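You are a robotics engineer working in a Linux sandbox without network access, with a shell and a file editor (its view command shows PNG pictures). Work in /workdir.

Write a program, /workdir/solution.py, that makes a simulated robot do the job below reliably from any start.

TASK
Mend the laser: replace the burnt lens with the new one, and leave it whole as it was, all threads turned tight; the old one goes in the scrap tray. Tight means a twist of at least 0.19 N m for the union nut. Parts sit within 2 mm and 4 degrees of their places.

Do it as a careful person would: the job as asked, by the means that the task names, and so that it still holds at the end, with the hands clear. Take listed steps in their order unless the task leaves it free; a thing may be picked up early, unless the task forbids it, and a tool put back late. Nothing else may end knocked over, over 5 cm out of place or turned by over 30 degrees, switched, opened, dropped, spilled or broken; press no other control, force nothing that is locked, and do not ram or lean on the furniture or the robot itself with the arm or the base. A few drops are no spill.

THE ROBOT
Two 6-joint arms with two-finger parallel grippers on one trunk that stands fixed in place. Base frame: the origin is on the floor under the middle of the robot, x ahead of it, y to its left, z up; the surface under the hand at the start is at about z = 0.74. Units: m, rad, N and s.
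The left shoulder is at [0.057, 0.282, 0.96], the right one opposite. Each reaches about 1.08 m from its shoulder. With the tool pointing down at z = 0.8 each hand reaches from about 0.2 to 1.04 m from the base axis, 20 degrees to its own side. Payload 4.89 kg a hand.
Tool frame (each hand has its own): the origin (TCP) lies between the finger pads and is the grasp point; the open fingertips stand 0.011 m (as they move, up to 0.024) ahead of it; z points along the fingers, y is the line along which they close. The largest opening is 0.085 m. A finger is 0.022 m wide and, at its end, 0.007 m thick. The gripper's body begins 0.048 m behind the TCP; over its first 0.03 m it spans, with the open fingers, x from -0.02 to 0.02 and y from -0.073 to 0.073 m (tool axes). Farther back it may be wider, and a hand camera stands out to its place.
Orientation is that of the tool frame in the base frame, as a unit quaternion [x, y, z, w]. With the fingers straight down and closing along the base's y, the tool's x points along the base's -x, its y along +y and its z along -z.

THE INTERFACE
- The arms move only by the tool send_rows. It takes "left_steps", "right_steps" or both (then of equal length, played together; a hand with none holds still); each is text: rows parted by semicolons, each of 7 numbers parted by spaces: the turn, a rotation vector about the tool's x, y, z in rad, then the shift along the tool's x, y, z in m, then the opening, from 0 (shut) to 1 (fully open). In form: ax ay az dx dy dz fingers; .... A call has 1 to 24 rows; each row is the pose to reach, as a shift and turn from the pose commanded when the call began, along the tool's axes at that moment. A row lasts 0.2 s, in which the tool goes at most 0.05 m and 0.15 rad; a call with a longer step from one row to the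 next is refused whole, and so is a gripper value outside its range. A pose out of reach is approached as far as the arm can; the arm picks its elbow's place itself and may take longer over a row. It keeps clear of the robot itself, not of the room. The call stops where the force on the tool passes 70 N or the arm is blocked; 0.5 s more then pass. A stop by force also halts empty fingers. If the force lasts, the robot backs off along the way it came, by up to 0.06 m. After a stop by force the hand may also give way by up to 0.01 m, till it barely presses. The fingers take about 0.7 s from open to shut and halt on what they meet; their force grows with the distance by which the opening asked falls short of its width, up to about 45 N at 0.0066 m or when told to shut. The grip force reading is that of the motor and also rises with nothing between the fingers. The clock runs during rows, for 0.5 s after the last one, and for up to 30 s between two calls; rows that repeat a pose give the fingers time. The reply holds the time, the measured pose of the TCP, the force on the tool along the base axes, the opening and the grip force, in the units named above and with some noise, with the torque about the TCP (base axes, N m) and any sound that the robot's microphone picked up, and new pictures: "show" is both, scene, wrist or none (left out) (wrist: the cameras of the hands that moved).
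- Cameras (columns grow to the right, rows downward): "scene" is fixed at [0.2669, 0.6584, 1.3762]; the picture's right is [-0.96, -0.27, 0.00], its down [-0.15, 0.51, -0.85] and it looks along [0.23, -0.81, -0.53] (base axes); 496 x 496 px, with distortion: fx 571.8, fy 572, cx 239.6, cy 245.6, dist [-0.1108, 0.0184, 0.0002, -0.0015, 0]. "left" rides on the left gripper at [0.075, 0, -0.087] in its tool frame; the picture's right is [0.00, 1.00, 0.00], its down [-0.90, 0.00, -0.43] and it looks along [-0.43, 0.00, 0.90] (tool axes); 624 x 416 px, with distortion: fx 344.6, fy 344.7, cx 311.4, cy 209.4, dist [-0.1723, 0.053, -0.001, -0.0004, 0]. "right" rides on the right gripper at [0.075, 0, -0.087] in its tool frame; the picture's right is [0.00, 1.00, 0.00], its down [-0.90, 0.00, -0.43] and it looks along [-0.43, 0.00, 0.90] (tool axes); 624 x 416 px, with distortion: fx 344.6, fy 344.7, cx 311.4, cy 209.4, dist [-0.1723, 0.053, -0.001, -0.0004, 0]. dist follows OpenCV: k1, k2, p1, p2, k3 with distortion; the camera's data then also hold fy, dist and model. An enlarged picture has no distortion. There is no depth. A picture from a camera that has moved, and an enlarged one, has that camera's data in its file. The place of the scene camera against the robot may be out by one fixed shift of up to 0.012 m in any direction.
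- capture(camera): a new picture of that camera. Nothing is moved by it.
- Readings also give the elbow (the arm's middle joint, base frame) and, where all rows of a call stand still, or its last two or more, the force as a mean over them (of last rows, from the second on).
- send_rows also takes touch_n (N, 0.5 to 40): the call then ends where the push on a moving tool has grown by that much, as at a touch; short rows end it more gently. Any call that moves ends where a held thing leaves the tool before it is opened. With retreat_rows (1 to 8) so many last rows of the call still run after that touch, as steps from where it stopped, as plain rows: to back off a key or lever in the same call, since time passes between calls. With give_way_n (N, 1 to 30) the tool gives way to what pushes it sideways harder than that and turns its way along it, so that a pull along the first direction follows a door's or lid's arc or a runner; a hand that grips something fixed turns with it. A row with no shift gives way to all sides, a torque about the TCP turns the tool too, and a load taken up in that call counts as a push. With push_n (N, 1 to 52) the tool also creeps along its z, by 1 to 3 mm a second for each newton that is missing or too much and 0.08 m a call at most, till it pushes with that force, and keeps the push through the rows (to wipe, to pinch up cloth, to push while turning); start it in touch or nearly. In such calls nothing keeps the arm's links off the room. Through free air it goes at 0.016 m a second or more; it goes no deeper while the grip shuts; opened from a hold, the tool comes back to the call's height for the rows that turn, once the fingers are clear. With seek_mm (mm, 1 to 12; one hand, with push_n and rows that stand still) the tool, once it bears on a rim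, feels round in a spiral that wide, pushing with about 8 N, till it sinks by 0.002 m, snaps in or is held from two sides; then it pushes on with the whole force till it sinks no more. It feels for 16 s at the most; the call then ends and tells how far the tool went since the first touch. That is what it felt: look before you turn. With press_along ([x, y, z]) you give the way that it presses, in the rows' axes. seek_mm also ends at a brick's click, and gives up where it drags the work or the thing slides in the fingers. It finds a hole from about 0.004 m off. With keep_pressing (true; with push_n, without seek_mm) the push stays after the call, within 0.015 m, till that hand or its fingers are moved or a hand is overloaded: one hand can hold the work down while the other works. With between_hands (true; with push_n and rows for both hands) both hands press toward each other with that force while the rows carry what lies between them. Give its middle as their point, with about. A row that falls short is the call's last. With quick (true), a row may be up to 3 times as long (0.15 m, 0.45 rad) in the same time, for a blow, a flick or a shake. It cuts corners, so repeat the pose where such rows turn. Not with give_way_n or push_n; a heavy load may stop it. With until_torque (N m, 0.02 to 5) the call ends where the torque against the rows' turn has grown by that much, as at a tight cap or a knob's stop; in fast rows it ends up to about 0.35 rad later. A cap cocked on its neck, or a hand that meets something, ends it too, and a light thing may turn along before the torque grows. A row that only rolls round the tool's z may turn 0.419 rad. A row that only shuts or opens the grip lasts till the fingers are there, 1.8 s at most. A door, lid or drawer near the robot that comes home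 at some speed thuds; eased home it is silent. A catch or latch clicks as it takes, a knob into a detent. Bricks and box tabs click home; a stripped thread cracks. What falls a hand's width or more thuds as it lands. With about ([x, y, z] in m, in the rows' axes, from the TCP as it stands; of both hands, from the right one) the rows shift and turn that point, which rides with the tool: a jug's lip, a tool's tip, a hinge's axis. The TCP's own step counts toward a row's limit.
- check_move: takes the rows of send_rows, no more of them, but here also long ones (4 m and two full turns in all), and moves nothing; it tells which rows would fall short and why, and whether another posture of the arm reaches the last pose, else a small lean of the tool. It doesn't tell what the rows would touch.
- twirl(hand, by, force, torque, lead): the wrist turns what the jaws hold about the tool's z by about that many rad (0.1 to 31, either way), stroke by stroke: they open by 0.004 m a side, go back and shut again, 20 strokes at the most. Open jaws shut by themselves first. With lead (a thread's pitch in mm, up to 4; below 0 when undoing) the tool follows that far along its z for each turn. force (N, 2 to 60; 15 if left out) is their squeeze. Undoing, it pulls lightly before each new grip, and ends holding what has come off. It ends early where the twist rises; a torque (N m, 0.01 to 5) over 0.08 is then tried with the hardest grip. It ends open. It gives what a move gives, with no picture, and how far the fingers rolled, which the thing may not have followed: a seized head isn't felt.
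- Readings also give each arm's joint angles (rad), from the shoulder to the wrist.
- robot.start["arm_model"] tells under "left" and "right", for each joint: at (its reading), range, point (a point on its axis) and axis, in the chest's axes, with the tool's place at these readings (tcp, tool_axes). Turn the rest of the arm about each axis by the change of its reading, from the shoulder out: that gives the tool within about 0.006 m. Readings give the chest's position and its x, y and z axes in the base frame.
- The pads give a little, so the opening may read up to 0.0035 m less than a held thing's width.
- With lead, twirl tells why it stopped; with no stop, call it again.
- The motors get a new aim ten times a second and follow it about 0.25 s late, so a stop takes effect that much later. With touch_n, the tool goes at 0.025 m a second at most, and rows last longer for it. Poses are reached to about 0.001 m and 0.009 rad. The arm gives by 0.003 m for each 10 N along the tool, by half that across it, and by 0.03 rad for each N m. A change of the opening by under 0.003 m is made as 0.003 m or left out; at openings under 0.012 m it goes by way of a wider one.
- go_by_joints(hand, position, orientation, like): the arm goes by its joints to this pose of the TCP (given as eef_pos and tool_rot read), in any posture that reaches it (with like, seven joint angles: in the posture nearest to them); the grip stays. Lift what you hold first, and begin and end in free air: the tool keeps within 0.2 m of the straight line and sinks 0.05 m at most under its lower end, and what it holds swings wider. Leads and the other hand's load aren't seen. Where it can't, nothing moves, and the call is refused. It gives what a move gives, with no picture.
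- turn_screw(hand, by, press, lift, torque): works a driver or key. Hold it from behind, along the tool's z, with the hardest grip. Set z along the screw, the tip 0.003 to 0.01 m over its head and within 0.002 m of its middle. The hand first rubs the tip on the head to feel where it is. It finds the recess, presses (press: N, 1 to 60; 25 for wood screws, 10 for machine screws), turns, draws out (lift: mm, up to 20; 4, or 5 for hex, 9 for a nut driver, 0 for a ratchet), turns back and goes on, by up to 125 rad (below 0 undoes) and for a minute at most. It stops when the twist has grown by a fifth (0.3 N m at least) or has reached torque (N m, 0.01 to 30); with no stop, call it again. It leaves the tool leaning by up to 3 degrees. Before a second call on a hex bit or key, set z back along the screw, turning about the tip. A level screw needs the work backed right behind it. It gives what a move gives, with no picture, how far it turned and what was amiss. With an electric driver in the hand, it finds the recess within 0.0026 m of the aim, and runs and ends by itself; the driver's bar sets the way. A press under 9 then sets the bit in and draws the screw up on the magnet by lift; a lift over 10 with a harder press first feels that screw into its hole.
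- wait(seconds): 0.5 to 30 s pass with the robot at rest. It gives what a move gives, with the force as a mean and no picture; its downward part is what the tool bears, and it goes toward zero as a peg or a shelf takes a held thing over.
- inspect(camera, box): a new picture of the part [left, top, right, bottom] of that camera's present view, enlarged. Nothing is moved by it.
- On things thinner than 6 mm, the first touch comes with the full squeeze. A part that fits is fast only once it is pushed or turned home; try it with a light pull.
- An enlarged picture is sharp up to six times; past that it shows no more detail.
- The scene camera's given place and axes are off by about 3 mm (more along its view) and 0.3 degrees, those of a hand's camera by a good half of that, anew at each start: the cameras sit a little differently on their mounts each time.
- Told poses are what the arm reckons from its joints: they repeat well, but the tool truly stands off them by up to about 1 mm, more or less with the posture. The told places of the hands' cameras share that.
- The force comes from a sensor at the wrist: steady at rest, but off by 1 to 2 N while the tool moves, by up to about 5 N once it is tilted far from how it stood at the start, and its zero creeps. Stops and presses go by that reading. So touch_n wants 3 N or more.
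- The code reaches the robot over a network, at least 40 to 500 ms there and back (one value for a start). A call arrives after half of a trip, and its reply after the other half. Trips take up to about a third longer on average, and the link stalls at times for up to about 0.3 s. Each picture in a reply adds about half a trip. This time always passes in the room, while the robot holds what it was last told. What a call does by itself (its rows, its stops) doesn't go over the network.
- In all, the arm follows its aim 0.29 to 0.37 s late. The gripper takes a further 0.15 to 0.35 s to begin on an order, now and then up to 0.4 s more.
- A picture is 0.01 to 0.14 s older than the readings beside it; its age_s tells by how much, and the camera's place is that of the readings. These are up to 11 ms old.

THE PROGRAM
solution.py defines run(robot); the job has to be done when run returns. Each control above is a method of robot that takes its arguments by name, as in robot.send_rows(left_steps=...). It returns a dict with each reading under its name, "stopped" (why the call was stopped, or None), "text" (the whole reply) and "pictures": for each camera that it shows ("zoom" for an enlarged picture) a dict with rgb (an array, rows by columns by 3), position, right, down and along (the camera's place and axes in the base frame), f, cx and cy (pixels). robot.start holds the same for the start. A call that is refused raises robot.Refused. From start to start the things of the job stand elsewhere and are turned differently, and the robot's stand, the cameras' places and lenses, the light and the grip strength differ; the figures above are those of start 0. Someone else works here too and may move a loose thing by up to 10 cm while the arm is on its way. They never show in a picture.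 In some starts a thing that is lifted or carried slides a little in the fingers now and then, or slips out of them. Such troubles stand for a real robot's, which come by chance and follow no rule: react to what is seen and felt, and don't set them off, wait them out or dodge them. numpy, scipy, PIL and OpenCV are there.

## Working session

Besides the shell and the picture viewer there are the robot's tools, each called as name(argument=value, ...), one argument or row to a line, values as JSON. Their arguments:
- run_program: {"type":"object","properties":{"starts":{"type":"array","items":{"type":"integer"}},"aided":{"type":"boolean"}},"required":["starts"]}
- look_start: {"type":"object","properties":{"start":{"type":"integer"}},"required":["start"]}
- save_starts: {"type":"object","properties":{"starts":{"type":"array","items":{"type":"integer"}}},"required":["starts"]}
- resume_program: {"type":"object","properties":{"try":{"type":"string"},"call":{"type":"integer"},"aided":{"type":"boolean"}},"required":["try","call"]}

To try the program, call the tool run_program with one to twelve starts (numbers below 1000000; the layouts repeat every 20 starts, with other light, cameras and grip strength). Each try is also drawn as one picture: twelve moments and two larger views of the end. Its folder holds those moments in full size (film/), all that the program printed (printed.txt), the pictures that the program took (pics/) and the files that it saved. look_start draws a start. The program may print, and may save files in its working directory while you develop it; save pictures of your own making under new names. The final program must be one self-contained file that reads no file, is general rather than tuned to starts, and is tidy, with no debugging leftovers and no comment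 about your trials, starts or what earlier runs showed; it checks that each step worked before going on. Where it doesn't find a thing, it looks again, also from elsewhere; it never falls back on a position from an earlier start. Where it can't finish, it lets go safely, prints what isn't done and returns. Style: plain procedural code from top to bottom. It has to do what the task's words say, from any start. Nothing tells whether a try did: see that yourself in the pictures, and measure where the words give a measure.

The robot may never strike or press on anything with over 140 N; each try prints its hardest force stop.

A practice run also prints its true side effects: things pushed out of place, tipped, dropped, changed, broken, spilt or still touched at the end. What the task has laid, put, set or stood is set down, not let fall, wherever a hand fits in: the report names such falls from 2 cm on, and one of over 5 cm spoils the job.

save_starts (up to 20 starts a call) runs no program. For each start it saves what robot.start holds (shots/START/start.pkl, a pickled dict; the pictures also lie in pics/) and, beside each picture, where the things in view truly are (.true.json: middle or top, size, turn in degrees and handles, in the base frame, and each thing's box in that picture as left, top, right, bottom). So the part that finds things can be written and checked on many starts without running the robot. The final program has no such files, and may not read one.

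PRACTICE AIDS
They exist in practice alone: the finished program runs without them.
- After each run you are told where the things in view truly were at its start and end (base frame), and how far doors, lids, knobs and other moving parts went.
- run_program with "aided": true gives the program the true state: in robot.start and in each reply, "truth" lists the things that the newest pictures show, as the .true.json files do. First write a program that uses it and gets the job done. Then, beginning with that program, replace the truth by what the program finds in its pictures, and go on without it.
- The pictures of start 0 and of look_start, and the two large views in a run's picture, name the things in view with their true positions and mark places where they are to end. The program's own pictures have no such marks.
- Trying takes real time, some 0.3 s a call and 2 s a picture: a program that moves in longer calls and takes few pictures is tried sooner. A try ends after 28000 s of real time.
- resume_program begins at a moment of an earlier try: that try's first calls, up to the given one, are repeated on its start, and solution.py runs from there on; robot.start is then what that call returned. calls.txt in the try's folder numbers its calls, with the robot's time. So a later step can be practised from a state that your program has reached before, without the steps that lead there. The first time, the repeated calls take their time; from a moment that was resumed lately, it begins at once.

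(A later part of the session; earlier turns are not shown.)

run_program(
  starts=[33,40,41,42,43,44,45,46,47,48,49,50],
  aided=true,
)

```text
start 33: the program ran to its end; ended at 390 s after 223 calls; force stops 0; side effects: none; picture: runs/019_start33/film.png
truly, at the start (base frame, m): new lens middle [0.359, 0.138, 0.748], turned -152.0 degrees; outer cone middle [0.48, 0.065, 0.876], turned -90.0 degrees; union nut middle [0.48, 0.065, 0.839], turned -90.0 degrees; scrap tray top [0.593, -0.087, 0.744], turned 69.0 degrees; blue tray middle [0.555, 0.408, 0.757], turned -90.0 degrees; sample box left lid wing middle [0.643, -0.298, 0.741], turned to 0.0 degrees (shut 90.0, open 0.0); sample box left back ear middle [0.549, -0.289, 0.741], turned to 0.0 degrees (shut 90.0, open 0.0); black sample mount middle [0.5, -0.2, 0.75], turned -90.0 degrees; scrap tray middle [0.593, -0.087, 0.752], turned -111.0 degrees; sample box lid middle [0.641, -0.4, 0.741], turned to 0.0 degrees (shut 90.0, open 0.0); box leaflet middle [0.869, -0.4, 0.873], turned -90.0 degrees; sample box left side middle [0.453, -0.289, 0.741], turned to 0.0 degrees (shut 90.0, open 0.0); sample box back wall middle [0.55, -0.4, 0.741], turned to -0.0 degrees (shut 90.0, open 0.0); sample box lid flap middle [0.727, -0.4, 0.741], turned to 0.0 degrees (shut 90.0, open 0.0); green sample mount middle [0.39, -0.2, 0.75], turned -90.0 degrees; nozzle tip middle [0.405, 0.362, 0.756], turned 90.0 degrees
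truly, at the end (base frame, m): outer cone middle [0.48, 0.065, 0.876], turned -90.0 degrees; union nut middle [0.48, 0.065, 0.839], turned 96.0 degrees; burnt lens middle [0.592, -0.09, 0.752], turned -87.0 degrees; scrap tray top [0.593, -0.087, 0.744], turned 69.0 degrees; nozzle tip middle [0.355, 0.312, 0.756], turned 90.0 degrees; nozzle tip middle [0.405, 0.312, 0.756], turned 90.0 degrees; nozzle tip middle [0.305, 0.312, 0.756], turned 90.0 degrees; green sample mount middle [0.39, -0.2, 0.75], turned -90.0 degrees; scrap tray middle [0.593, -0.087, 0.752], turned -111.0 degrees; nozzle tip middle [0.405, 0.362, 0.756], turned 90.0 degrees; blue tray middle [0.555, 0.408, 0.757], turned -90.0 degrees; nozzle tip middle [0.355, 0.362, 0.756], turned 90.0 degrees; black sample mount middle [0.5, -0.2, 0.75], turned -90.0 degrees; nozzle tip middle [0.305, 0.362, 0.756], turned 90.0 degrees
truly, parts that move: sample box left lid wing turns from 90 (shut) to 0 (open) degrees: 0 at the start, 0 to 0 on the way, 0 at the end; sample box left back ear turns from 90 (shut) to 0 (open) degrees: 0 at the start, 0 to 0 on the way, 0 at the end; sample box lid turns from 90 (shut) to 0 (open) degrees: 0 at the start, 0 to 0 on the way, 0 at the end; sample box left side turns from 90 (shut) to 0 (open) degrees: 0 at the start, 0 to 0 on the way, 0 at the end; sample box back wall turns from 90 (shut) to 0 (open) degrees: -0 at the start, -0 to -0 on the way, -0 at the end; sample box lid flap turns from 90 (shut) to 0 (open) degrees: 0 at the start, 0 to 0 on the way, 0 at the end; sample box left front ear turns from 90 (shut) to 0 (open) degrees: 0 at the start, 0 to 0 on the way, 0 at the end
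Done: the new lens is in, the nut is tight (0.45 N m) and the burnt lens is in the scrap tray.

start 40: the program ran to its end; ended at 167 s after 85 calls; force stops 0; side effects: none; picture: runs/019_start40/film.png
truly, at the start (base frame, m): new lens middle [0.573, 0.05, 0.748], turned 166.0 degrees; outer cone middle [0.48, 0.065, 0.876], turned -90.0 degrees; union nut middle [0.48, 0.065, 0.839], turned -90.0 degrees; scrap tray top [0.536, -0.076, 0.744], turned 117.0 degrees; head leaflet middle [0.73, 0.038, 0.873], turned -89.0 degrees; blue tray middle [0.555, 0.408, 0.757], turned -90.0 degrees; nozzle tip middle [0.405, 0.312, 0.756], turned 90.0 degrees; nozzle tip middle [0.405, 0.362, 0.756], turned 90.0 degrees; black sample mount middle [0.5, -0.2, 0.75], turned -90.0 degrees; nozzle tip middle [0.355, 0.312, 0.756], turned 90.0 degrees; sample box left back ear middle [0.549, -0.289, 0.741], turned to 0.0 degrees (shut 90.0, open 0.0); sample box left side middle [0.453, -0.289, 0.741], turned to 0.0 degrees (shut 90.0, open 0.0); green sample mount middle [0.39, -0.2, 0.75], turned -90.0 degrees; nozzle tip middle [0.355, 0.362, 0.756], turned 90.0 degrees; scrap tray middle [0.536, -0.076, 0.752], turned -63.0 degrees; sample box left lid wing middle [0.643, -0.298, 0.741], turned to 0.0 degrees (shut 90.0, open 0.0)
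truly, at the end (base frame, m): new lens middle [0.573, 0.05, 0.748], turned 166.0 degrees; seal ring middle [0.48, 0.065, 0.834], turned -90.0 degrees; powder ring middle [0.48, 0.065, 0.845], turned -90.0 degrees; inner cone middle [0.48, 0.065, 0.867], turned -90.0 degrees; outer cone middle [0.481, 0.065, 0.876], turned -90.0 degrees; union nut middle [0.309, 0.278, 0.769], turned -52.0 degrees; burnt lens middle [0.48, 0.065, 0.823], turned -90.0 degrees; scrap tray top [0.536, -0.076, 0.744], turned 117.0 degrees; head leaflet middle [0.73, 0.038, 0.873], turned -89.0 degrees; scrap tray middle [0.536, -0.076, 0.752], turned -63.0 degrees; nozzle tip middle [0.405, 0.312, 0.756], turned 90.0 degrees; nozzle tip middle [0.405, 0.362, 0.756], turned 90.0 degrees; blue tray middle [0.555, 0.408, 0.757], turned -90.0 degrees; black sample mount middle [0.5, -0.2, 0.75], turned -90.0 degrees; nozzle tip middle [0.355, 0.362, 0.756], turned 90.0 degrees; nozzle tip middle [0.355, 0.312, 0.756], turned 90.0 degrees
truly, parts that move: sample box left back ear turns from 90 (shut) to 0 (open) degrees: 0 at the start, 0 to 0 on the way, 0 at the end; sample box left side turns from 90 (shut) to 0 (open) degrees: 0 at the start, 0 to 0 on the way, 0 at the end; sample box left lid wing turns from 90 (shut) to 0 (open) degrees: 0 at the start, 0 to 0 on the way, 0 at the end; sample box left front ear turns from 90 (shut) to 0 (open) degrees: 0 at the start, 0 to 0 on the way, 0 at the end
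Not finished: the nut was not found standing on the table

start 41: the program ran to its end; ended at 488 s after 238 calls; force stops 0; side effects: none; picture: runs/019_start41/film.png
truly, at the start (base frame, m): new lens middle [0.489, 0.155, 0.748], turned 68.0 degrees; outer cone middle [0.53, 0.015, 0.876], turned -90.0 degrees; union nut middle [0.53, 0.015, 0.839], turned -90.0 degrees; scrap tray top [0.599, -0.12, 0.744], turned 104.0 degrees; nozzle tip middle [0.455, 0.262, 0.756], turned 90.0 degrees; nozzle tip middle [0.455, 0.312, 0.756], turned 90.0 degrees; nozzle tip middle [0.405, 0.262, 0.756], turned 90.0 degrees; nozzle tip middle [0.405, 0.312, 0.756], turned 90.0 degrees; nozzle tip middle [0.355, 0.262, 0.756], turned 90.0 degrees; blue tray middle [0.605, 0.358, 0.757], turned -90.0 degrees; black sample mount middle [0.55, -0.25, 0.75], turned -90.0 degrees; nozzle tip middle [0.355, 0.312, 0.756], turned 90.0 degrees; scrap tray middle [0.599, -0.12, 0.752], turned -76.0 degrees; green sample mount middle [0.44, -0.25, 0.75], turned -90.0 degrees; sample box left side middle [0.503, -0.339, 0.741], turned to 0.0 degrees (shut 90.0, open 0.0); sample box left back ear middle [0.599, -0.339, 0.741], turned to 0.0 degrees (shut 90.0, open 0.0)
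truly, at the end (base frame, m): new lens middle [0.53, 0.016, 0.823], turned 68.0 degrees; outer cone middle [0.53, 0.016, 0.876], turned 175.0 degrees; union nut middle [0.53, 0.015, 0.839], turned -97.0 degrees; burnt lens middle [0.597, -0.12, 0.752], turned -47.0 degrees; scrap tray top [0.599, -0.12, 0.744], turned 104.0 degrees; scrap tray middle [0.599, -0.12, 0.752], turned -76.0 degrees; nozzle tip middle [0.455, 0.262, 0.756], turned 90.0 degrees; nozzle tip middle [0.405, 0.262, 0.756], turned 90.0 degrees; nozzle tip middle [0.355, 0.262, 0.756], turned 90.0 degrees; green sample mount middle [0.44, -0.25, 0.75], turned -90.0 degrees; black sample mount middle [0.55, -0.25, 0.75], turned -90.0 degrees; nozzle tip middle [0.455, 0.312, 0.756], turned 90.0 degrees; nozzle tip middle [0.405, 0.312, 0.756], turned 90.0 degrees; nozzle tip middle [0.355, 0.312, 0.756], turned 90.0 degrees; blue tray middle [0.605, 0.358, 0.757], turned -90.0 degrees; head leaflet middle [0.815, 0.005, 0.873], turned -100.0 degrees
truly, parts that move: sample box left side turns from 90 (shut) to 0 (open) degrees: 0 at the start, 0 to 0 on the way, 0 at the end; sample box left back ear turns from 90 (shut) to 0 (open) degrees: 0 at the start, 0 to 0 on the way, 0 at the end; sample box left front ear turns from 90 (shut) to 0 (open) degrees: 0 at the start, 0 to 0 on the way, 0 at the end; sample box lid turns from 90 (shut) to 0 (open) degrees: 0 at the start, 0 to 0 on the way, 0 at the end; sample box lid flap turns from 90 (shut) to 0 (open) degrees: 0 at the start, 0 to 0 on the way, 0 at the end; sample box left lid wing turns from 90 (shut) to 0 (open) degrees: 0 at the start, 0 to 0 on the way, 0 at the end; sample box back wall turns from 90 (shut) to 0 (open) degrees: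 -0 at the start, -0 to -0 on the way, -0 at the end
Done: the new lens is in, the nut is tight (0.48 N m) and the burnt lens is in the scrap tray.

start 42: the program ran to its end; ended at 435 s after 241 calls; force stops 0; side effects: none; picture: runs/019_start42/film.png
truly, at the start (base frame, m): new lens middle [0.418, 0.096, 0.748], turned -71.0 degrees; outer cone middle [0.43, -0.035, 0.876], turned -90.0 degrees; union nut middle [0.43, -0.035, 0.839], turned -90.0 degrees; scrap tray top [0.5, -0.183, 0.744], turned 65.0 degrees; sample box left lid wing middle [0.593, -0.398, 0.741], turned to 0.0 degrees (shut 90.0, open 0.0); black sample mount middle [0.45, -0.3, 0.75], turned -90.0 degrees; blue tray middle [0.505, 0.308, 0.757], turned -90.0 degrees; sample box left back ear middle [0.499, -0.389, 0.741], turned to 0.0 degrees (shut 90.0, open 0.0); head leaflet middle [0.723, -0.049, 0.873], turned -96.0 degrees; scrap tray middle [0.5, -0.183, 0.752], turned -115.0 degrees; sample box left side middle [0.403, -0.389, 0.741], turned to 0.0 degrees (shut 90.0, open 0.0); sample box lid middle [0.591, -0.5, 0.741], turned to 0.0 degrees (shut 90.0, open 0.0); box leaflet middle [0.819, -0.5, 0.873], turned -90.0 degrees; sample box back wall middle [0.5, -0.5, 0.741], turned to -0.0 degrees (shut 90.0, open 0.0); sample box lid flap middle [0.677, -0.5, 0.741], turned to 0.0 degrees (shut 90.0, open 0.0); green sample mount middle [0.34, -0.3, 0.75], turned -90.0 degrees
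truly, at the end (base frame, m): new lens middle [0.43, -0.035, 0.823], turned -36.0 degrees; outer cone middle [0.43, -0.035, 0.876], turned -92.0 degrees; union nut middle [0.43, -0.035, 0.839], turned 89.0 degrees; burnt lens middle [0.5, -0.182, 0.752], turned -82.0 degrees; scrap tray top [0.5, -0.183, 0.744], turned 65.0 degrees; scrap tray middle [0.5, -0.183, 0.752], turned -115.0 degrees; nozzle tip middle [0.305, 0.212, 0.756], turned 90.0 degrees; nozzle tip middle [0.355, 0.212, 0.756], turned 90.0 degrees; nozzle tip middle [0.255, 0.212, 0.756], turned 90.0 degrees; green sample mount middle [0.34, -0.3, 0.75], turned -90.0 degrees; black sample mount middle [0.45, -0.3, 0.75], turned -90.0 degrees; nozzle tip middle [0.305, 0.262, 0.756], turned 90.0 degrees; nozzle tip middle [0.355, 0.262, 0.756], turned 90.0 degrees; nozzle tip middle [0.255, 0.262, 0.756], turned 90.0 degrees; blue tray middle [0.505, 0.308, 0.757], turned -90.0 degrees; head leaflet middle [0.723, -0.049, 0.873], turned -96.0 degrees
truly, parts that move: sample box left lid wing turns from 90 (shut) to 0 (open) degrees: 0 at the start, 0 to 0 on the way, 0 at the end; sample box left back ear turns from 90 (shut) to 0 (open) degrees: 0 at the start, 0 to 0 on the way, 0 at the end; sample box left side turns from 90 (shut) to 0 (open) degrees: 0 at the start, 0 to 0 on the way, 0 at the end; sample box lid turns from 90 (shut) to 0 (open) degrees: 0 at the start, 0 to 0 on the way, 0 at the end; sample box back wall turns from 90 (shut) to 0 (open) degrees: -0 at the start, -0 to -0 on the way, -0 at the end; sample box lid flap turns from 90 (shut) to 0 (open) degrees: 0 at the start, 0 to 0 on the way, 0 at the end; sample box left front ear turns from 90 (shut) to 0 (open) degrees: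 0 at the start, 0 to 0 on the way, 0 at the end
Done: the new lens is in, the nut is tight (0.44 N m) and the burnt lens is in the scrap tray.

start 43: the program ran to its end; ended at 454 s after 263 calls; force stops 0; side effects: none; picture: runs/019_start43/film.png
truly, at the start (base frame, m): new lens middle [0.638, 0.118, 0.748], turned 112.0 degrees; outer cone middle [0.53, 0.065, 0.876], turned -90.0 degrees; union nut middle [0.53, 0.065, 0.839], turned -90.0 degrees; scrap tray top [0.637, -0.054, 0.744], turned 107.0 degrees; black sample mount middle [0.55, -0.2, 0.75], turned -90.0 degrees; sample box left back ear middle [0.599, -0.289, 0.741], turned to 0.0 degrees (shut 90.0, open 0.0); sample box left lid wing middle [0.693, -0.298, 0.741], turned to 0.0 degrees (shut 90.0, open 0.0); sample box left side middle [0.503, -0.289, 0.741], turned to 0.0 degrees (shut 90.0, open 0.0); blue tray middle [0.605, 0.408, 0.757], turned -90.0 degrees; green sample mount middle [0.44, -0.2, 0.75], turned -90.0 degrees; nozzle tip middle [0.455, 0.362, 0.756], turned 90.0 degrees; nozzle tip middle [0.455, 0.312, 0.756], turned 90.0 degrees; scrap tray middle [0.637, -0.054, 0.752], turned -73.0 degrees; sample box back wall middle [0.6, -0.4, 0.741], turned to -0.0 degrees (shut 90.0, open 0.0); nozzle tip middle [0.405, 0.362, 0.756], turned 90.0 degrees; sample box lid middle [0.691, -0.4, 0.741], turned to 0.0 degrees (shut 90.0, open 0.0)
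truly, at the end (base frame, m): new lens middle [0.53, 0.065, 0.823], turned 129.0 degrees; outer cone middle [0.53, 0.065, 0.876], turned -89.0 degrees; union nut middle [0.53, 0.065, 0.839], turned 86.0 degrees; burnt lens middle [0.637, -0.053, 0.752], turned -107.0 degrees; scrap tray top [0.637, -0.054, 0.744], turned 107.0 degrees; scrap tray middle [0.637, -0.054, 0.752], turned -73.0 degrees; nozzle tip middle [0.405, 0.312, 0.756], turned 90.0 degrees; nozzle tip middle [0.455, 0.312, 0.756], turned 90.0 degrees; nozzle tip middle [0.355, 0.312, 0.756], turned 90.0 degrees; green sample mount middle [0.44, -0.2, 0.75], turned -90.0 degrees; nozzle tip middle [0.455, 0.362, 0.756], turned 90.0 degrees; nozzle tip middle [0.405, 0.362, 0.756], turned 90.0 degrees; black sample mount middle [0.55, -0.2, 0.75], turned -90.0 degrees; nozzle tip middle [0.355, 0.362, 0.756], turned 90.0 degrees; blue tray middle [0.605, 0.408, 0.757], turned -90.0 degrees
truly, parts that move: sample box left back ear turns from 90 (shut) to 0 (open) degrees: 0 at the start, 0 to 0 on the way, 0 at the end; sample box left lid wing turns from 90 (shut) to 0 (open) degrees: 0 at the start, 0 to 0 on the way, 0 at the end; sample box left side turns from 90 (shut) to 0 (open) degrees: 0 at the start, 0 to 0 on the way, 0 at the end; sample box back wall turns from 90 (shut) to 0 (open) degrees: -0 at the start, -0 to -0 on the way, -0 at the end; sample box lid turns from 90 (shut) to 0 (open) degrees: 0 at the start, 0 to 0 on the way, 0 at the end
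Done: the new lens is in, the nut is tight (0.59 N m) and the burnt lens is in the scrap tray.

start 44: the program ran to its end; ended at 495 s after 243 calls; force stops 0; side effects: none; picture: runs/019_start44/film.png
truly, at the start (base frame, m): new lens middle [0.414, 0.016, 0.748], turned 164.0 degrees; outer cone middle [0.48, -0.085, 0.876], turned -90.0 degrees; union nut middle [0.48, -0.085, 0.839], turned -90.0 degrees; scrap tray top [0.612, -0.166, 0.744], turned 62.0 degrees; black sample mount middle [0.5, -0.35, 0.75], turned -90.0 degrees; sample box left back ear middle [0.549, -0.439, 0.741], turned to 0.0 degrees (shut 90.0, open 0.0); green sample mount middle [0.39, -0.35, 0.75], turned -90.0 degrees; sample box left side middle [0.453, -0.439, 0.741], turned to 0.0 degrees (shut 90.0, open 0.0); sample box left lid wing middle [0.643, -0.448, 0.741], turned to 0.0 degrees (shut 90.0, open 0.0); scrap tray middle [0.612, -0.166, 0.752], turned -118.0 degrees; nozzle tip middle [0.405, 0.162, 0.756], turned 90.0 degrees; sample box back wall middle [0.55, -0.55, 0.741], turned to -0.0 degrees (shut 90.0, open 0.0); blue tray middle [0.555, 0.258, 0.757], turned -90.0 degrees; sample box left front ear middle [0.356, -0.439, 0.741], turned to 0.0 degrees (shut 90.0, open 0.0); nozzle tip middle [0.405, 0.212, 0.756], turned 90.0 degrees; sample box lid middle [0.641, -0.55, 0.741], turned to 0.0 degrees (shut 90.0, open 0.0)
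truly, at the end (base frame, m): new lens middle [0.48, -0.085, 0.823], turned 173.0 degrees; outer cone middle [0.48, -0.085, 0.876], turned -90.0 degrees; union nut middle [0.48, -0.085, 0.839], turned 30.0 degrees; burnt lens middle [0.61, -0.166, 0.752], turned -81.0 degrees; scrap tray top [0.612, -0.166, 0.744], turned 62.0 degrees; nozzle tip middle [0.355, 0.162, 0.756], turned 90.0 degrees; nozzle tip middle [0.405, 0.162, 0.756], turned 90.0 degrees; scrap tray middle [0.612, -0.166, 0.752], turned -118.0 degrees; nozzle tip middle [0.305, 0.162, 0.756], turned 90.0 degrees; green sample mount middle [0.39, -0.35, 0.75], turned -90.0 degrees; black sample mount middle [0.5, -0.35, 0.75], turned -90.0 degrees; nozzle tip middle [0.355, 0.212, 0.756], turned 90.0 degrees; nozzle tip middle [0.405, 0.212, 0.756], turned 90.0 degrees; nozzle tip middle [0.305, 0.212, 0.756], turned 90.0 degrees
truly, parts that move: sample box left back ear turns from 90 (shut) to 0 (open) degrees: 0 at the start, 0 to 0 on the way, 0 at the end; sample box left side turns from 90 (shut) to 0 (open) degrees: 0 at the start, 0 to 0 on the way, 0 at the end; sample box left lid wing turns from 90 (shut) to 0 (open) degrees: 0 at the start, 0 to 0 on the way, 0 at the end; sample box back wall turns from 90 (shut) to 0 (open) degrees: -0 at the start, -0 to -0 on the way, -0 at the end; sample box left front ear turns from 90 (shut) to 0 (open) degrees: 0 at the start, 0 to 0 on the way, 0 at the end; sample box lid turns from 90 (shut) to 0 (open) degrees: 0 at the start, 0 to 0 on the way, 0 at the end; sample box lid flap turns from 90 (shut) to 0 (open) degrees: 0 at the start, 0 to 0 on the way, 0 at the end
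Done: the new lens is in, the nut is tight (0.47 N m) and the burnt lens is in the scrap tray.

start 45: the program ran to its end; ended at 505 s after 247 calls; force stops 0; side effects: none; picture: runs/019_start45/film.png
truly, at the start (base frame, m): new lens middle [0.342, -0.055, 0.748], turned -134.0 degrees; outer cone middle [0.43, 0.065, 0.876], turned -90.0 degrees; union nut middle [0.43, 0.065, 0.839], turned -90.0 degrees; scrap tray top [0.502, -0.073, 0.744], turned 81.0 degrees; black sample mount middle [0.45, -0.2, 0.75], turned -90.0 degrees; sample box left back ear middle [0.499, -0.289, 0.741], turned to 0.0 degrees (shut 90.0, open 0.0); blue tray middle [0.505, 0.408, 0.757], turned -90.0 degrees; sample box left lid wing middle [0.593, -0.298, 0.741], turned to 0.0 degrees (shut 90.0, open 0.0); scrap tray middle [0.502, -0.073, 0.752], turned -99.0 degrees; sample box left side middle [0.403, -0.289, 0.741], turned to 0.0 degrees (shut 90.0, open 0.0); green sample mount middle [0.34, -0.2, 0.75], turned -90.0 degrees; nozzle tip middle [0.355, 0.312, 0.756], turned 90.0 degrees; nozzle tip middle [0.355, 0.362, 0.756], turned 90.0 degrees; sample box back wall middle [0.5, -0.4, 0.741], turned to -0.0 degrees (shut 90.0, open 0.0); head leaflet middle [0.704, 0.057, 0.873], turned -98.0 degrees; sample box lid middle [0.591, -0.4, 0.741], turned to 0.0 degrees (shut 90.0, open 0.0)
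truly, at the end (base frame, m): outer cone middle [0.43, 0.065, 0.876], turned -82.0 degrees; union nut middle [0.43, 0.065, 0.839], turned 88.0 degrees; burnt lens middle [0.5, -0.075, 0.752], turned -64.0 degrees; scrap tray top [0.502, -0.073, 0.744], turned 81.0 degrees; scrap tray middle [0.502, -0.073, 0.752], turned -99.0 degrees; nozzle tip middle [0.305, 0.312, 0.756], turned 90.0 degrees; nozzle tip middle [0.355, 0.312, 0.756], turned 90.0 degrees; nozzle tip middle [0.255, 0.312, 0.756], turned 90.0 degrees; blue tray middle [0.505, 0.408, 0.757], turned -90.0 degrees; green sample mount middle [0.34, -0.2, 0.75], turned -90.0 degrees; nozzle tip middle [0.355, 0.362, 0.756], turned 90.0 degrees; black sample mount middle [0.45, -0.2, 0.75], turned -90.0 degrees; nozzle tip middle [0.305, 0.362, 0.756], turned 90.0 degrees; nozzle tip middle [0.255, 0.362, 0.756], turned 90.0 degrees; head leaflet middle [0.704, 0.057, 0.873], turned -98.0 degrees
truly, parts that move: sample box left back ear turns from 90 (shut) to 0 (open) degrees: 0 at the start, 0 to 0 on the way, 0 at the end; sample box left lid wing turns from 90 (shut) to 0 (open) degrees: 0 at the start, 0 to 0 on the way, 0 at the end; sample box left side turns from 90 (shut) to 0 (open) degrees: 0 at the start, 0 to 0 on the way, 0 at the end; sample box back wall turns from 90 (shut) to 0 (open) degrees: -0 at the start, -0 to -0 on the way, -0 at the end; sample box lid turns from 90 (shut) to 0 (open) degrees: 0 at the start, 0 to 0 on the way, 0 at the end; sample box left front ear turns from 90 (shut) to 0 (open) degrees: 0 at the start, 0 to 0 on the way, 0 at the end; sample box front wall turns from 90 (shut) to 0 (open) degrees: -0 at the start, -0 to -0 on the way, -0 at the end;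 sample box wall top turns from 90 (shut) to 0 (open) degrees: 0 at the start, 0 to 0 on the way, 0 at the end
Done: the new lens is in, the nut is tight (0.61 N m) and the burnt lens is in the scrap tray.

start 46: the program ran to its end; ended at 471 s after 249 calls; force stops 0; side effects: none; picture: runs/019_start46/film.png
truly, at the start (base frame, m): new lens middle [0.639, 0.133, 0.748], turned -102.0 degrees; outer cone middle [0.53, 0.065, 0.876], turned -90.0 degrees; union nut middle [0.53, 0.065, 0.839], turned -90.0 degrees; scrap tray top [0.51, -0.074, 0.744], turned 80.0 degrees; blue tray middle [0.605, 0.408, 0.757], turned -90.0 degrees; black sample mount middle [0.55, -0.2, 0.75], turned -90.0 degrees; sample box left back ear middle [0.599, -0.289, 0.741], turned to 0.0 degrees (shut 90.0, open 0.0); sample box left lid wing middle [0.693, -0.298, 0.741], turned to 0.0 degrees (shut 90.0, open 0.0); sample box left side middle [0.503, -0.289, 0.741], turned to 0.0 degrees (shut 90.0, open 0.0); green sample mount middle [0.44, -0.2, 0.75], turned -90.0 degrees; scrap tray middle [0.51, -0.074, 0.752], turned -100.0 degrees; nozzle tip middle [0.455, 0.362, 0.756], turned 90.0 degrees; sample box back wall middle [0.6, -0.4, 0.741], turned to -0.0 degrees (shut 90.0, open 0.0); nozzle tip middle [0.455, 0.312, 0.756], turned 90.0 degrees; sample box lid middle [0.691, -0.4, 0.741], turned to 0.0 degrees (shut 90.0, open 0.0); sample box middle [0.503, -0.4, 0.741], turned -90.0 degrees
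truly, at the end (base frame, m): new lens middle [0.53, 0.065, 0.823], turned -51.0 degrees; outer cone middle [0.53, 0.065, 0.876], turned -90.0 degrees; union nut middle [0.53, 0.065, 0.839], turned 85.0 degrees; burnt lens middle [0.509, -0.075, 0.752], turned -64.0 degrees; scrap tray top [0.51, -0.074, 0.744], turned 80.0 degrees; scrap tray middle [0.51, -0.074, 0.752], turned -100.0 degrees; nozzle tip middle [0.455, 0.312, 0.756], turned 90.0 degrees; nozzle tip middle [0.405, 0.312, 0.756], turned 90.0 degrees; nozzle tip middle [0.355, 0.312, 0.756], turned 90.0 degrees; nozzle tip middle [0.455, 0.362, 0.756], turned 90.0 degrees; nozzle tip middle [0.405, 0.362, 0.756], turned 90.0 degrees; green sample mount middle [0.44, -0.2, 0.75], turned -90.0 degrees; nozzle tip middle [0.355, 0.362, 0.756], turned 90.0 degrees; black sample mount middle [0.55, -0.2, 0.75], turned -90.0 degrees; blue tray middle [0.605, 0.408, 0.757], turned -90.0 degrees
truly, parts that move: sample box left back ear turns from 90 (shut) to 0 (open) degrees: 0 at the start, 0 to 0 on the way, 0 at the end; sample box left lid wing turns from 90 (shut) to 0 (open) degrees: 0 at the start, 0 to 0 on the way, 0 at the end; sample box left side turns from 90 (shut) to 0 (open) degrees: 0 at the start, 0 to 0 on the way, 0 at the end; sample box back wall turns from 90 (shut) to 0 (open) degrees: -0 at the start, -0 to -0 on the way, -0 at the end; sample box lid turns from 90 (shut) to 0 (open) degrees: 0 at the start, 0 to 0 on the way, 0 at the end; sample box left front ear turns from 90 (shut) to 0 (open) degrees: 0 at the start, 0 to 0 on the way, 0 at the end
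Done: the new lens is in, the nut is tight (0.61 N m) and the burnt lens is in the scrap tray.

start 47: the program ran to its end; ended at 159 s after 78 calls; force stops 0; side effects: hd seal is still touched; hd powder is still touched; hd inner is still touched; hd outer is still touched; picture: runs/019_start47/film.png
truly, at the start (base frame, m): new lens middle [0.809, -0.054, 0.748], turned 102.0 degrees; outer cone middle [0.78, 0.065, 0.876], turned -90.0 degrees; union nut middle [0.78, 0.065, 0.839], turned -90.0 degrees; scrap tray top [0.906, -0.086, 0.744], turned 91.0 degrees; sample box left front ear middle [0.656, -0.289, 0.741], turned to 0.0 degrees (shut 90.0, open 0.0); green sample mount middle [0.69, -0.2, 0.75], turned -90.0 degrees; sample box wall top middle [0.634, -0.4, 0.741], turned to 0.0 degrees (shut 90.0, open 0.0); sample box front wall middle [0.657, -0.4, 0.741], turned to -0.0 degrees (shut 90.0, open 0.0); sample box inner wall middle [0.612, -0.4, 0.741], turned to 0.0 degrees (shut 90.0, open 0.0); sample box left side middle [0.753, -0.289, 0.741], turned to 0.0 degrees (shut 90.0, open 0.0); nozzle tip middle [0.605, 0.312, 0.756], turned 90.0 degrees; sample box middle [0.753, -0.4, 0.741], turned -90.0 degrees; nozzle tip middle [0.655, 0.312, 0.756], turned 90.0 degrees; nozzle tip middle [0.605, 0.362, 0.756], turned 90.0 degrees; black sample mount middle [0.8, -0.2, 0.75], turned -90.0 degrees; nozzle tip middle [0.655, 0.362, 0.756], turned 90.0 degrees
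truly, at the end (base frame, m): new lens middle [0.809, -0.054, 0.748], turned 102.0 degrees; seal ring middle [0.78, 0.066, 0.85], turned -90.0 degrees; powder ring middle [0.78, 0.066, 0.861], turned -90.0 degrees; inner cone middle [0.78, 0.066, 0.883], turned -90.0 degrees; outer cone middle [0.78, 0.066, 0.892], turned -90.0 degrees; union nut middle [0.655, 0.06, 0.775], turned -11.0 degrees; burnt lens middle [0.78, 0.066, 0.823], turned -90.0 degrees; scrap tray top [0.906, -0.086, 0.744], turned 91.0 degrees; scrap tray middle [0.906, -0.086, 0.752], turned -89.0 degrees; nozzle tip middle [0.705, 0.312, 0.756], turned 90.0 degrees; black sample mount middle [0.8, -0.2, 0.75], turned -90.0 degrees; nozzle tip middle [0.655, 0.312, 0.756], turned 90.0 degrees; green sample mount middle [0.69, -0.2, 0.75], turned -90.0 degrees; nozzle tip middle [0.605, 0.312, 0.756], turned 90.0 degrees; nozzle tip middle [0.705, 0.362, 0.756], turned 90.0 degrees; head leaflet middle [1.115, 0.069, 0.873], turned -84.0 degrees
truly, parts that move: sample box left front ear turns from 90 (shut) to 0 (open) degrees: 0 at the start, 0 to 0 on the way, 0 at the end; sample box wall top turns from 90 (shut) to 0 (open) degrees: 0 at the start, 0 to 0 on the way, 0 at the end; sample box front wall turns from 90 (shut) to 0 (open) degrees: -0 at the start, -0 to -0 on the way, -0 at the end; sample box inner wall turns from 90 (shut) to 0 (open) degrees: 0 at the start, 0 to 0 on the way, 0 at the end; sample box left side turns from 90 (shut) to 0 (open) degrees: 0 at the start, 0 to 0 on the way, 0 at the end; sample box left back ear turns from 90 (shut) to 0 (open) degrees: 0 at the start, 0 to 0 on the way, 0 at the end; sample box right front ear turns from 90 (shut) to 0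 (open) degrees: 0 at the start, 0 to 0 on the way, 0 at the end; sample box back wall turns from 90 (shut) to 0 (open) degrees: -0 at the start, -0 to -0 on the way, -0 at the end
Not finished: there is no free place on the table to park a part

start 48: the program ran to its end; ended at 433 s after 226 calls; force stops 0; side effects: none; picture: runs/019_start48/film.png
truly, at the start (base frame, m): new lens middle [0.464, 0.175, 0.748], turned 11.0 degrees; outer cone middle [0.43, 0.015, 0.876], turned -90.0 degrees; union nut middle [0.43, 0.015, 0.839], turned -90.0 degrees; scrap tray top [0.534, -0.134, 0.744], turned 65.0 degrees; blue tray middle [0.505, 0.358, 0.757], turned -90.0 degrees; scrap tray middle [0.534, -0.134, 0.752], turned -115.0 degrees; black sample mount middle [0.45, -0.25, 0.75], turned -90.0 degrees; sample box left back ear middle [0.499, -0.339, 0.741], turned to 0.0 degrees (shut 90.0, open 0.0); sample box left lid wing middle [0.593, -0.348, 0.741], turned to 0.0 degrees (shut 90.0, open 0.0); nozzle tip middle [0.355, 0.312, 0.756], turned 90.0 degrees; green sample mount middle [0.34, -0.25, 0.75], turned -90.0 degrees; head leaflet middle [0.75, 0.024, 0.873], turned -95.0 degrees; nozzle tip middle [0.355, 0.262, 0.756], turned 90.0 degrees; sample box left side middle [0.403, -0.339, 0.741], turned to 0.0 degrees (shut 90.0, open 0.0)
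truly, at the end (base frame, m): new lens middle [0.43, 0.015, 0.823], turned 71.0 degrees; outer cone middle [0.429, 0.015, 0.876], turned -90.0 degrees; union nut middle [0.43, 0.015, 0.839], turned 82.0 degrees; burnt lens middle [0.534, -0.132, 0.752], turned -82.0 degrees; nozzle tip middle [0.355, 0.262, 0.756], turned 90.0 degrees; nozzle tip middle [0.305, 0.262, 0.756], turned 90.0 degrees; nozzle tip middle [0.255, 0.262, 0.756], turned 90.0 degrees; scrap tray middle [0.534, -0.134, 0.752], turned -115.0 degrees; green sample mount middle [0.34, -0.25, 0.75], turned -90.0 degrees; blue tray middle [0.505, 0.358, 0.757], turned -90.0 degrees; black sample mount middle [0.45, -0.25, 0.75], turned -90.0 degrees; nozzle tip middle [0.355, 0.312, 0.756], turned 90.0 degrees; nozzle tip middle [0.305, 0.312, 0.756], turned 90.0 degrees; nozzle tip middle [0.255, 0.312, 0.756], turned 90.0 degrees
truly, parts that move: sample box left back ear turns from 90 (shut) to 0 (open) degrees: 0 at the start, 0 to 0 on the way, 0 at the end; sample box left lid wing turns from 90 (shut) to 0 (open) degrees: 0 at the start, 0 to 0 on the way, 0 at the end; sample box left side turns from 90 (shut) to 0 (open) degrees: 0 at the start, 0 to 0 on the way, 0 at the end; sample box left front ear turns from 90 (shut) to 0 (open) degrees: 0 at the start, 0 to 0 on the way, 0 at the end; sample box back wall turns from 90 (shut) to 0 (open) degrees: -0 at the start, -0 to -0 on the way, -0 at the end; sample box lid turns from 90 (shut) to 0 (open) degrees: 0 at the start, 0 to 0 on the way, 0 at the end; sample box lid flap turns from 90 (shut) to 0 (open) degrees: 0 at the start, 0 to 0 on the way, 0 at the end
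Done: the new lens is in, the nut is tight (0.60 N m) and the burnt lens is in the scrap tray.

start 49: the program ran to its end; ended at 411 s after 223 calls; force stops 0; side effects: none; picture: runs/019_start49/film.png
truly, at the start (base frame, m): new lens middle [0.354, 0.062, 0.748], turned -9.0 degrees; outer cone middle [0.48, 0.065, 0.876], turned -90.0 degrees; union nut middle [0.48, 0.065, 0.839], turned -90.0 degrees; scrap tray top [0.553, -0.07, 0.744], turned 73.0 degrees; scrap tray middle [0.553, -0.07, 0.752], turned -107.0 degrees; black sample mount middle [0.5, -0.2, 0.75], turned -90.0 degrees; blue tray middle [0.555, 0.408, 0.757], turned -90.0 degrees; nozzle tip middle [0.405, 0.312, 0.756], turned 90.0 degrees; nozzle tip middle [0.405, 0.362, 0.756], turned 90.0 degrees; green sample mount middle [0.39, -0.2, 0.75], turned -90.0 degrees; head leaflet middle [0.8, 0.082, 0.873], turned -85.0 degrees; sample box left back ear middle [0.549, -0.289, 0.741], turned to 0.0 degrees (shut 90.0, open 0.0); nozzle tip middle [0.355, 0.312, 0.756], turned 90.0 degrees; sample box left side middle [0.453, -0.289, 0.741], turned to 0.0 degrees (shut 90.0, open 0.0); sample box left lid wing middle [0.643, -0.298, 0.741], turned to 0.0 degrees (shut 90.0, open 0.0); nozzle tip middle [0.355, 0.362, 0.756], turned 90.0 degrees
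truly, at the end (base frame, m): outer cone middle [0.48, 0.065, 0.876], turned -90.0 degrees; union nut middle [0.48, 0.065, 0.839], turned 82.0 degrees; burnt lens middle [0.552, -0.071, 0.752], turned -73.0 degrees; scrap tray top [0.553, -0.07, 0.744], turned 73.0 degrees; scrap tray middle [0.553, -0.07, 0.752], turned -107.0 degrees; nozzle tip middle [0.405, 0.312, 0.756], turned 90.0 degrees; nozzle tip middle [0.355, 0.312, 0.756], turned 90.0 degrees; nozzle tip middle [0.305, 0.312, 0.756], turned 90.0 degrees; green sample mount middle [0.39, -0.2, 0.75], turned -90.0 degrees; nozzle tip middle [0.405, 0.362, 0.756], turned 90.0 degrees; blue tray middle [0.555, 0.408, 0.757], turned -90.0 degrees; nozzle tip middle [0.355, 0.362, 0.756], turned 90.0 degrees; black sample mount middle [0.5, -0.2, 0.75], turned -90.0 degrees; nozzle tip middle [0.305, 0.362, 0.756], turned 90.0 degrees
truly, parts that move: sample box left back ear turns from 90 (shut) to 0 (open) degrees: 0 at the start, 0 to 0 on the way, 0 at the end; sample box left side turns from 90 (shut) to 0 (open) degrees: 0 at the start, 0 to 0 on the way, 0 at the end; sample box left lid wing turns from 90 (shut) to 0 (open) degrees: 0 at the start, 0 to 0 on the way, 0 at the end; sample box back wall turns from 90 (shut) to 0 (open) degrees: -0 at the start, -0 to -0 on the way, -0 at the end; sample box lid turns from 90 (shut) to 0 (open) degrees: 0 at the start, 0 to 0 on the way, 0 at the end; sample box lid flap turns from 90 (shut) to 0 (open) degrees: 0 at the start, 0 to 0 on the way, 0 at the end
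Done: the new lens is in, the nut is tight (0.44 N m) and the burnt lens is in the scrap tray.

start 50: the program ran to its end; ended at 397 s after 223 calls; force stops 0; side effects: none; picture: runs/019_start50/film.png
truly, at the start (base frame, m): new lens middle [0.597, 0.034, 0.748], turned 78.0 degrees; outer cone middle [0.53, -0.085, 0.876], turned -90.0 degrees; union nut middle [0.53, -0.085, 0.839], turned -90.0 degrees; scrap tray top [0.639, -0.128, 0.744], turned 81.0 degrees; nozzle tip middle [0.455, 0.162, 0.756], turned 90.0 degrees; black sample mount middle [0.55, -0.35, 0.75], turned -90.0 degrees; nozzle tip middle [0.455, 0.212, 0.756], turned 90.0 degrees; nozzle tip middle [0.405, 0.162, 0.756], turned 90.0 degrees; blue tray middle [0.605, 0.258, 0.757], turned -90.0 degrees; nozzle tip middle [0.405, 0.212, 0.756], turned 90.0 degrees; green sample mount middle [0.44, -0.35, 0.75], turned -90.0 degrees; scrap tray middle [0.639, -0.128, 0.752], turned -99.0 degrees; nozzle tip middle [0.355, 0.162, 0.756], turned 90.0 degrees; sample box left back ear middle [0.599, -0.439, 0.741], turned to 0.0 degrees (shut 90.0, open 0.0); nozzle tip middle [0.355, 0.212, 0.756], turned 90.0 degrees; sample box left side middle [0.503, -0.439, 0.741], turned to 0.0 degrees (shut 90.0, open 0.0)
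truly, at the end (base frame, m): new lens middle [0.53, -0.085, 0.823], turned 61.0 degrees; outer cone middle [0.53, -0.085, 0.876], turned -90.0 degrees; union nut middle [0.53, -0.085, 0.839], turned 90.0 degrees; burnt lens middle [0.64, -0.128, 0.752], turned -73.0 degrees; scrap tray top [0.639, -0.128, 0.744], turned 81.0 degrees; scrap tray middle [0.639, -0.128, 0.752], turned -99.0 degrees; nozzle tip middle [0.405, 0.162, 0.756], turned 90.0 degrees; nozzle tip middle [0.455, 0.162, 0.756], turned 90.0 degrees; nozzle tip middle [0.355, 0.162, 0.756], turned 90.0 degrees; green sample mount middle [0.44, -0.35, 0.75], turned -90.0 degrees; black sample mount middle [0.55, -0.35, 0.75], turned -90.0 degrees; nozzle tip middle [0.405, 0.212, 0.756], turned 90.0 degrees; nozzle tip middle [0.455, 0.212, 0.756], turned 90.0 degrees; nozzle tip middle [0.355, 0.212, 0.756], turned 90.0 degrees
truly, parts that move: sample box left back ear turns from 90 (shut) to 0 (open) degrees: 0 at the start, 0 to 0 on the way, 0 at the end; sample box left side turns from 90 (shut) to 0 (open) degrees: 0 at the start, 0 to 0 on the way, 0 at the end; sample box left lid wing turns from 90 (shut) to 0 (open) degrees: 0 at the start, 0 to 0 on the way, 0 at the end; sample box left front ear turns from 90 (shut) to 0 (open) degrees: 0 at the start, 0 to 0 on the way, 0 at the end
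Done: the new lens is in, the nut is tight (0.56 N m) and the burnt lens is in the scrap tray.
```

```bash
cd /workdir && python3 summ.py 019 | cut -c1-330; n=$(grep -n 'left the tool\|Slipped' runs/019_start40/log.txt | head -1 | cut -d: -f1); sed -n "$((n-8)),+24p" runs/019_start40/log.txt | sed 's/  */ /g' | cut -c1-150
```

```text
019_start33 dhead [-0.1 -0.5] z 0.7393 cam -0.7 1.4 0.4 Fmax 12 qmin 0.12 tw ['0.450'] calls 193 loads 0.8/57.8/0.1 0.8/58.2/0.1 -0.3/25.2/0.6 -0.5/24.8/0.6 0./24.2/-0.0 -0.1/24.4/-0.0 -1.2/25.5/-0.1 -0.3/25.2/-0.1 0.3/24.5/0.6 0.1/24.7/0.6 -0.5/58.1/-0.0 -0.3/57.8/-0.0
019_start40 dhead [0.3 0.6] z 0.7399 cam -4. 0.1 1.6 Fmax 14 qmin 0.03 tw [] calls 69 loads -1.2/59.6/-0.2
       #62 t125.4 send n13 p [406.8 61.7 964.2] F [-0.2, 0.0, -0.1] Tz 0.01 w 0.0028 g 0.0 heard: thud|stopped in row
       !! set_down Slipped
       !! locate_part Stuck the nut was not found standing on the table
       !! take_off Stuck the nut was not found standing on the table
019_start41 dhead [0.3 0.3] z 0.7400 cam -1.2 -0.5 1.7 Fmax 10 qmin 0.16 tw ['0.480'] calls 207 loads 0.1/58.9/-0.2 -0.3/58.4/-0.2 0.3/24.5/-0.0 0.1/24.9/-0.0 0.2/24.7/0.0 0.1/25.4/0.0 -0.9/25.4/0.0 -0.4/25.6/0.0 -0.9/24.6/0.0 -1.2/24.5/0.0 -0.1/58.8/0.2 0.1/58.5/0.2 0./61.4/0.2
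019_start42 dhead [-0.3 -0.5] z 0.7397 cam 2.8 0.9 -3.3 Fmax 11 qmin 0.00 tw ['0.440'] calls 206 loads 1.2/58./0.4 1.6/57.9/0.4 0.3/24.8/0.6 0.2/24.7/0.6 0.5/24.4/-0.1 -0./24.9/-0.1 -0.3/24.7/-0.1 -0.1/25.2/-0.1 -8.3/73./-26.4 -0.7/24.1/0.1 -0.4/24.1/0.1 -0.2/57.8/0.0 -0.6/58./0.0
       !! lift Slipped
       !! take_from_table Slipped
019_start43 dhead [0.3 0.6] z 0.7404 cam 0.2 0. -0.9 Fmax 12 qmin 0.17 tw ['0.590'] calls 233 loads -1.3/58.5/0.1 -1./58.7/0.1 -0.3/24.4/-0.3 -0.1/24.4/-0.3 0.2/24.8/0.2 -0./25.3/0.2 -0.2/24.9/0.0 -0.3/24.8/0.0 0.4/24.3/-0.1 -0.1/24.5/-0.1 -0.5/58.3/-0.1 -1.1/58.5/-0.1
019_start44 dhead [-0.8 -0.2] z 0.7401 cam -0. 0.5 -0.6 Fmax 13 qmin 0.03 tw ['0.470'] calls 208 loads 1.4/58.9/0.4 1.1/59.2/0.4 -0.5/24.6/-0.1 -0.6/24.7/-0.1 -0.5/24.8/-0.1 -0.4/24.8/-0.1 -0.2/24.3/-0.2 -0.5/25.1/-0.2 -0.6/24.7/0.1 -0.5/24.8/0.1 0.2/58.1/0.1 -0.1/58.7/0.1
       !! take_from_table Slipped
019_start45 dhead [ 0.1 -0.3] z 0.7403 cam 1.2 -0.1 -3. Fmax 7 qmin 0.15 tw ['0.610'] calls 217 loads 1.4/58./0.6 1.2/58.3/0.6 -0.9/24.7/0.1 -0.7/24.6/0.1 0.3/23.5/0.1 0.1/23.7/0.1 -0.1/24.2/0.1 0.3/23.8/0.1 -0.2/24.5/0.1 -0.1/24.4/0.1 0.2/58.2/0.1 0.6/58.5/0.1
019_start46 dhead [-0.2  1.1] z 0.7406 cam -0. 2. 0.2 Fmax 10 qmin 0.16 tw ['0.610'] calls 219 loads -0.9/57.9/-0.1 -1./57.8/-0.1 -0.3/24.3/-0.3 -0.4/24.2/-0.3 0.7/24.2/-0.0 0.2/24.7/-0.0 -0.3/24.4/-0.0 -0.5/23.9/-0.0 -0.4/23.9/-0.0 -0.5/24.4/-0.0 -0./58.1/0.1 0.1/58.3/0.1
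019_start47 dhead [-0.6  1.2] z 0.7399 cam 1.2 0.7 -1.7 Fmax 10 qmin 0.15 tw [] calls 68 loads -0.4/58.7/0.2 0.3/58.6/0.2 -0.1/25.1/0.0
       !! parking_place Stuck there is no free place on the table to park a part
       !! take_off Stuck there is no free place on the table to park a part
019_start48 dhead [ 0.6 -0.5] z 0.7401 cam 1.4 1.3 -3.7 Fmax 10 qmin 0.17 tw ['0.600'] calls 195 loads -0.3/58.3/-0.1 -0.7/58.4/-0.1 -0.6/24./-0.1 -0.8/24.2/-0.1 -0.3/23.9/-0.1 -0.4/24.5/-0.1 -0.3/24.4/0.1 -0.3/24.4/0.1 -0./23.8/-0.2 -0.1/23.5/-0.2 -0.7/58./-0.3 -0.5/58.1/-0.3
019_start49 dhead [ 0.4 -0.2] z 0.7399 cam -0.7 1.2 -0.2 Fmax 12 qmin 0.13 tw ['0.440'] calls 193 loads 0.2/64.3/-0.1 0.1/64./-0.1 -0.3/24.6/-0.1 0.1/24.3/-0.1 0.6/24.6/-0.2 0.3/24.6/-0.2 -0.3/25.3/0.0 0./28./0.0 -0.3/25.1/0.2 -0.2/25.1/0.2 0.5/58.4/-0.0 0.7/58.2/0.0
019_start50 dhead [-0.5 -0.2] z 0.7395 cam -0.3 0.7 -4.2 Fmax 13 qmin 0.15 tw ['0.560'] calls 193 loads 0.5/57.8/0.0 1.1/58./0.0 -0.1/23.8/-0.1 -0./24.2/-0.1 0.8/23.6/0.1 0.5/24./0.1 -0.8/25./0.0 -0.9/24.8/0.0 -0.4/24.4/0.1 -0.4/24.7/0.1 0.1/58.2/-0.1 -0./58.2/-0.1
 TRUTH nut(480, 65, 906, 0)
 #61 capture taken
 TRUTH seal(480, 65, 827, 0) powder(480, 65, 837, 0) burnt(480, 65, 815, 0)
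 << fit_rims ([479.8 66.2 905. ], [ 1.5 -1.4 1000. ], 0.228) cpu0.1
 << fit_rims ([479.9 65.7 905. ], [ 1. 4.4 1000. ], 0.232) cpu0.1
 << look_at_load True foot [-1.2 0. 59.6] tilt -0.2 cpu0.2
 << parking_place [366.8 60. 739.9] cpu0.1
 >> set_down [366.8 60. 739.9] -0.000
 #62 t125.4 send n13 p [406.8 61.7 964.2] F [-0.2, 0.0, -0.1] Tz 0.01 w 0.0028 g 0.0 heard: thud|stopped in row 9 (right hand): the held thing left th
 TRUTH cone(481, 65, 859, 0) nut(375, 196, 738, 90)
 !! set_down Slipped 
 >> recover 
 #63 t127.5 send n2 p [407. 61.8 964.2] F [-0.4, 0.1, -0.3] Tz 0.01 w 0.07 g 0.0 
 TRUTH nut(309, 278, 731, 90)
 #64 t128.6 send n1 p [407. 61.8 964.2] F [-0.3, 0.1, -0.2] Tz 0.01 w 0.07 g 0.1 
 >> pose_on_head nut
 #65 t130.1 send n3 p [480.5 65.6 929.9] F [-0.7, 0.2, -0.1] Tz 0.01 w 0.07 g 0.2 
 #66 t131.2 send n1 p [480.5 65.8 919.8] F [-0.2, 0.2, 0.5] Tz 0.03 w 0.07 g 0.0 
 #67 capture taken
 #68 t132.6 send n1 p [480.2 65.6 929.9] F [0.1, -0.2, -0.3] Tz 0.0 w 0.07 g 0.0 
 #69 t135.9 send n12 p [480.4 65.7 930. ] F [-0.4, -0.2, -0.3] Tz -0.01 w 0.07 g 0.1 
 #70 t136.9 send n1 p [480.4 65.6 919.5] F [-0.7, 0.5, 0.2] Tz 0.02 w 0.07 g 0.0 
 #71 capture taken
 >> locate_part nut
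 #72 t138.4 send n1 p [480.4 65.8 930.3] F [-0.4, -0.2, -0.5] Tz 0.0 w 0.07 g 0.0 
```

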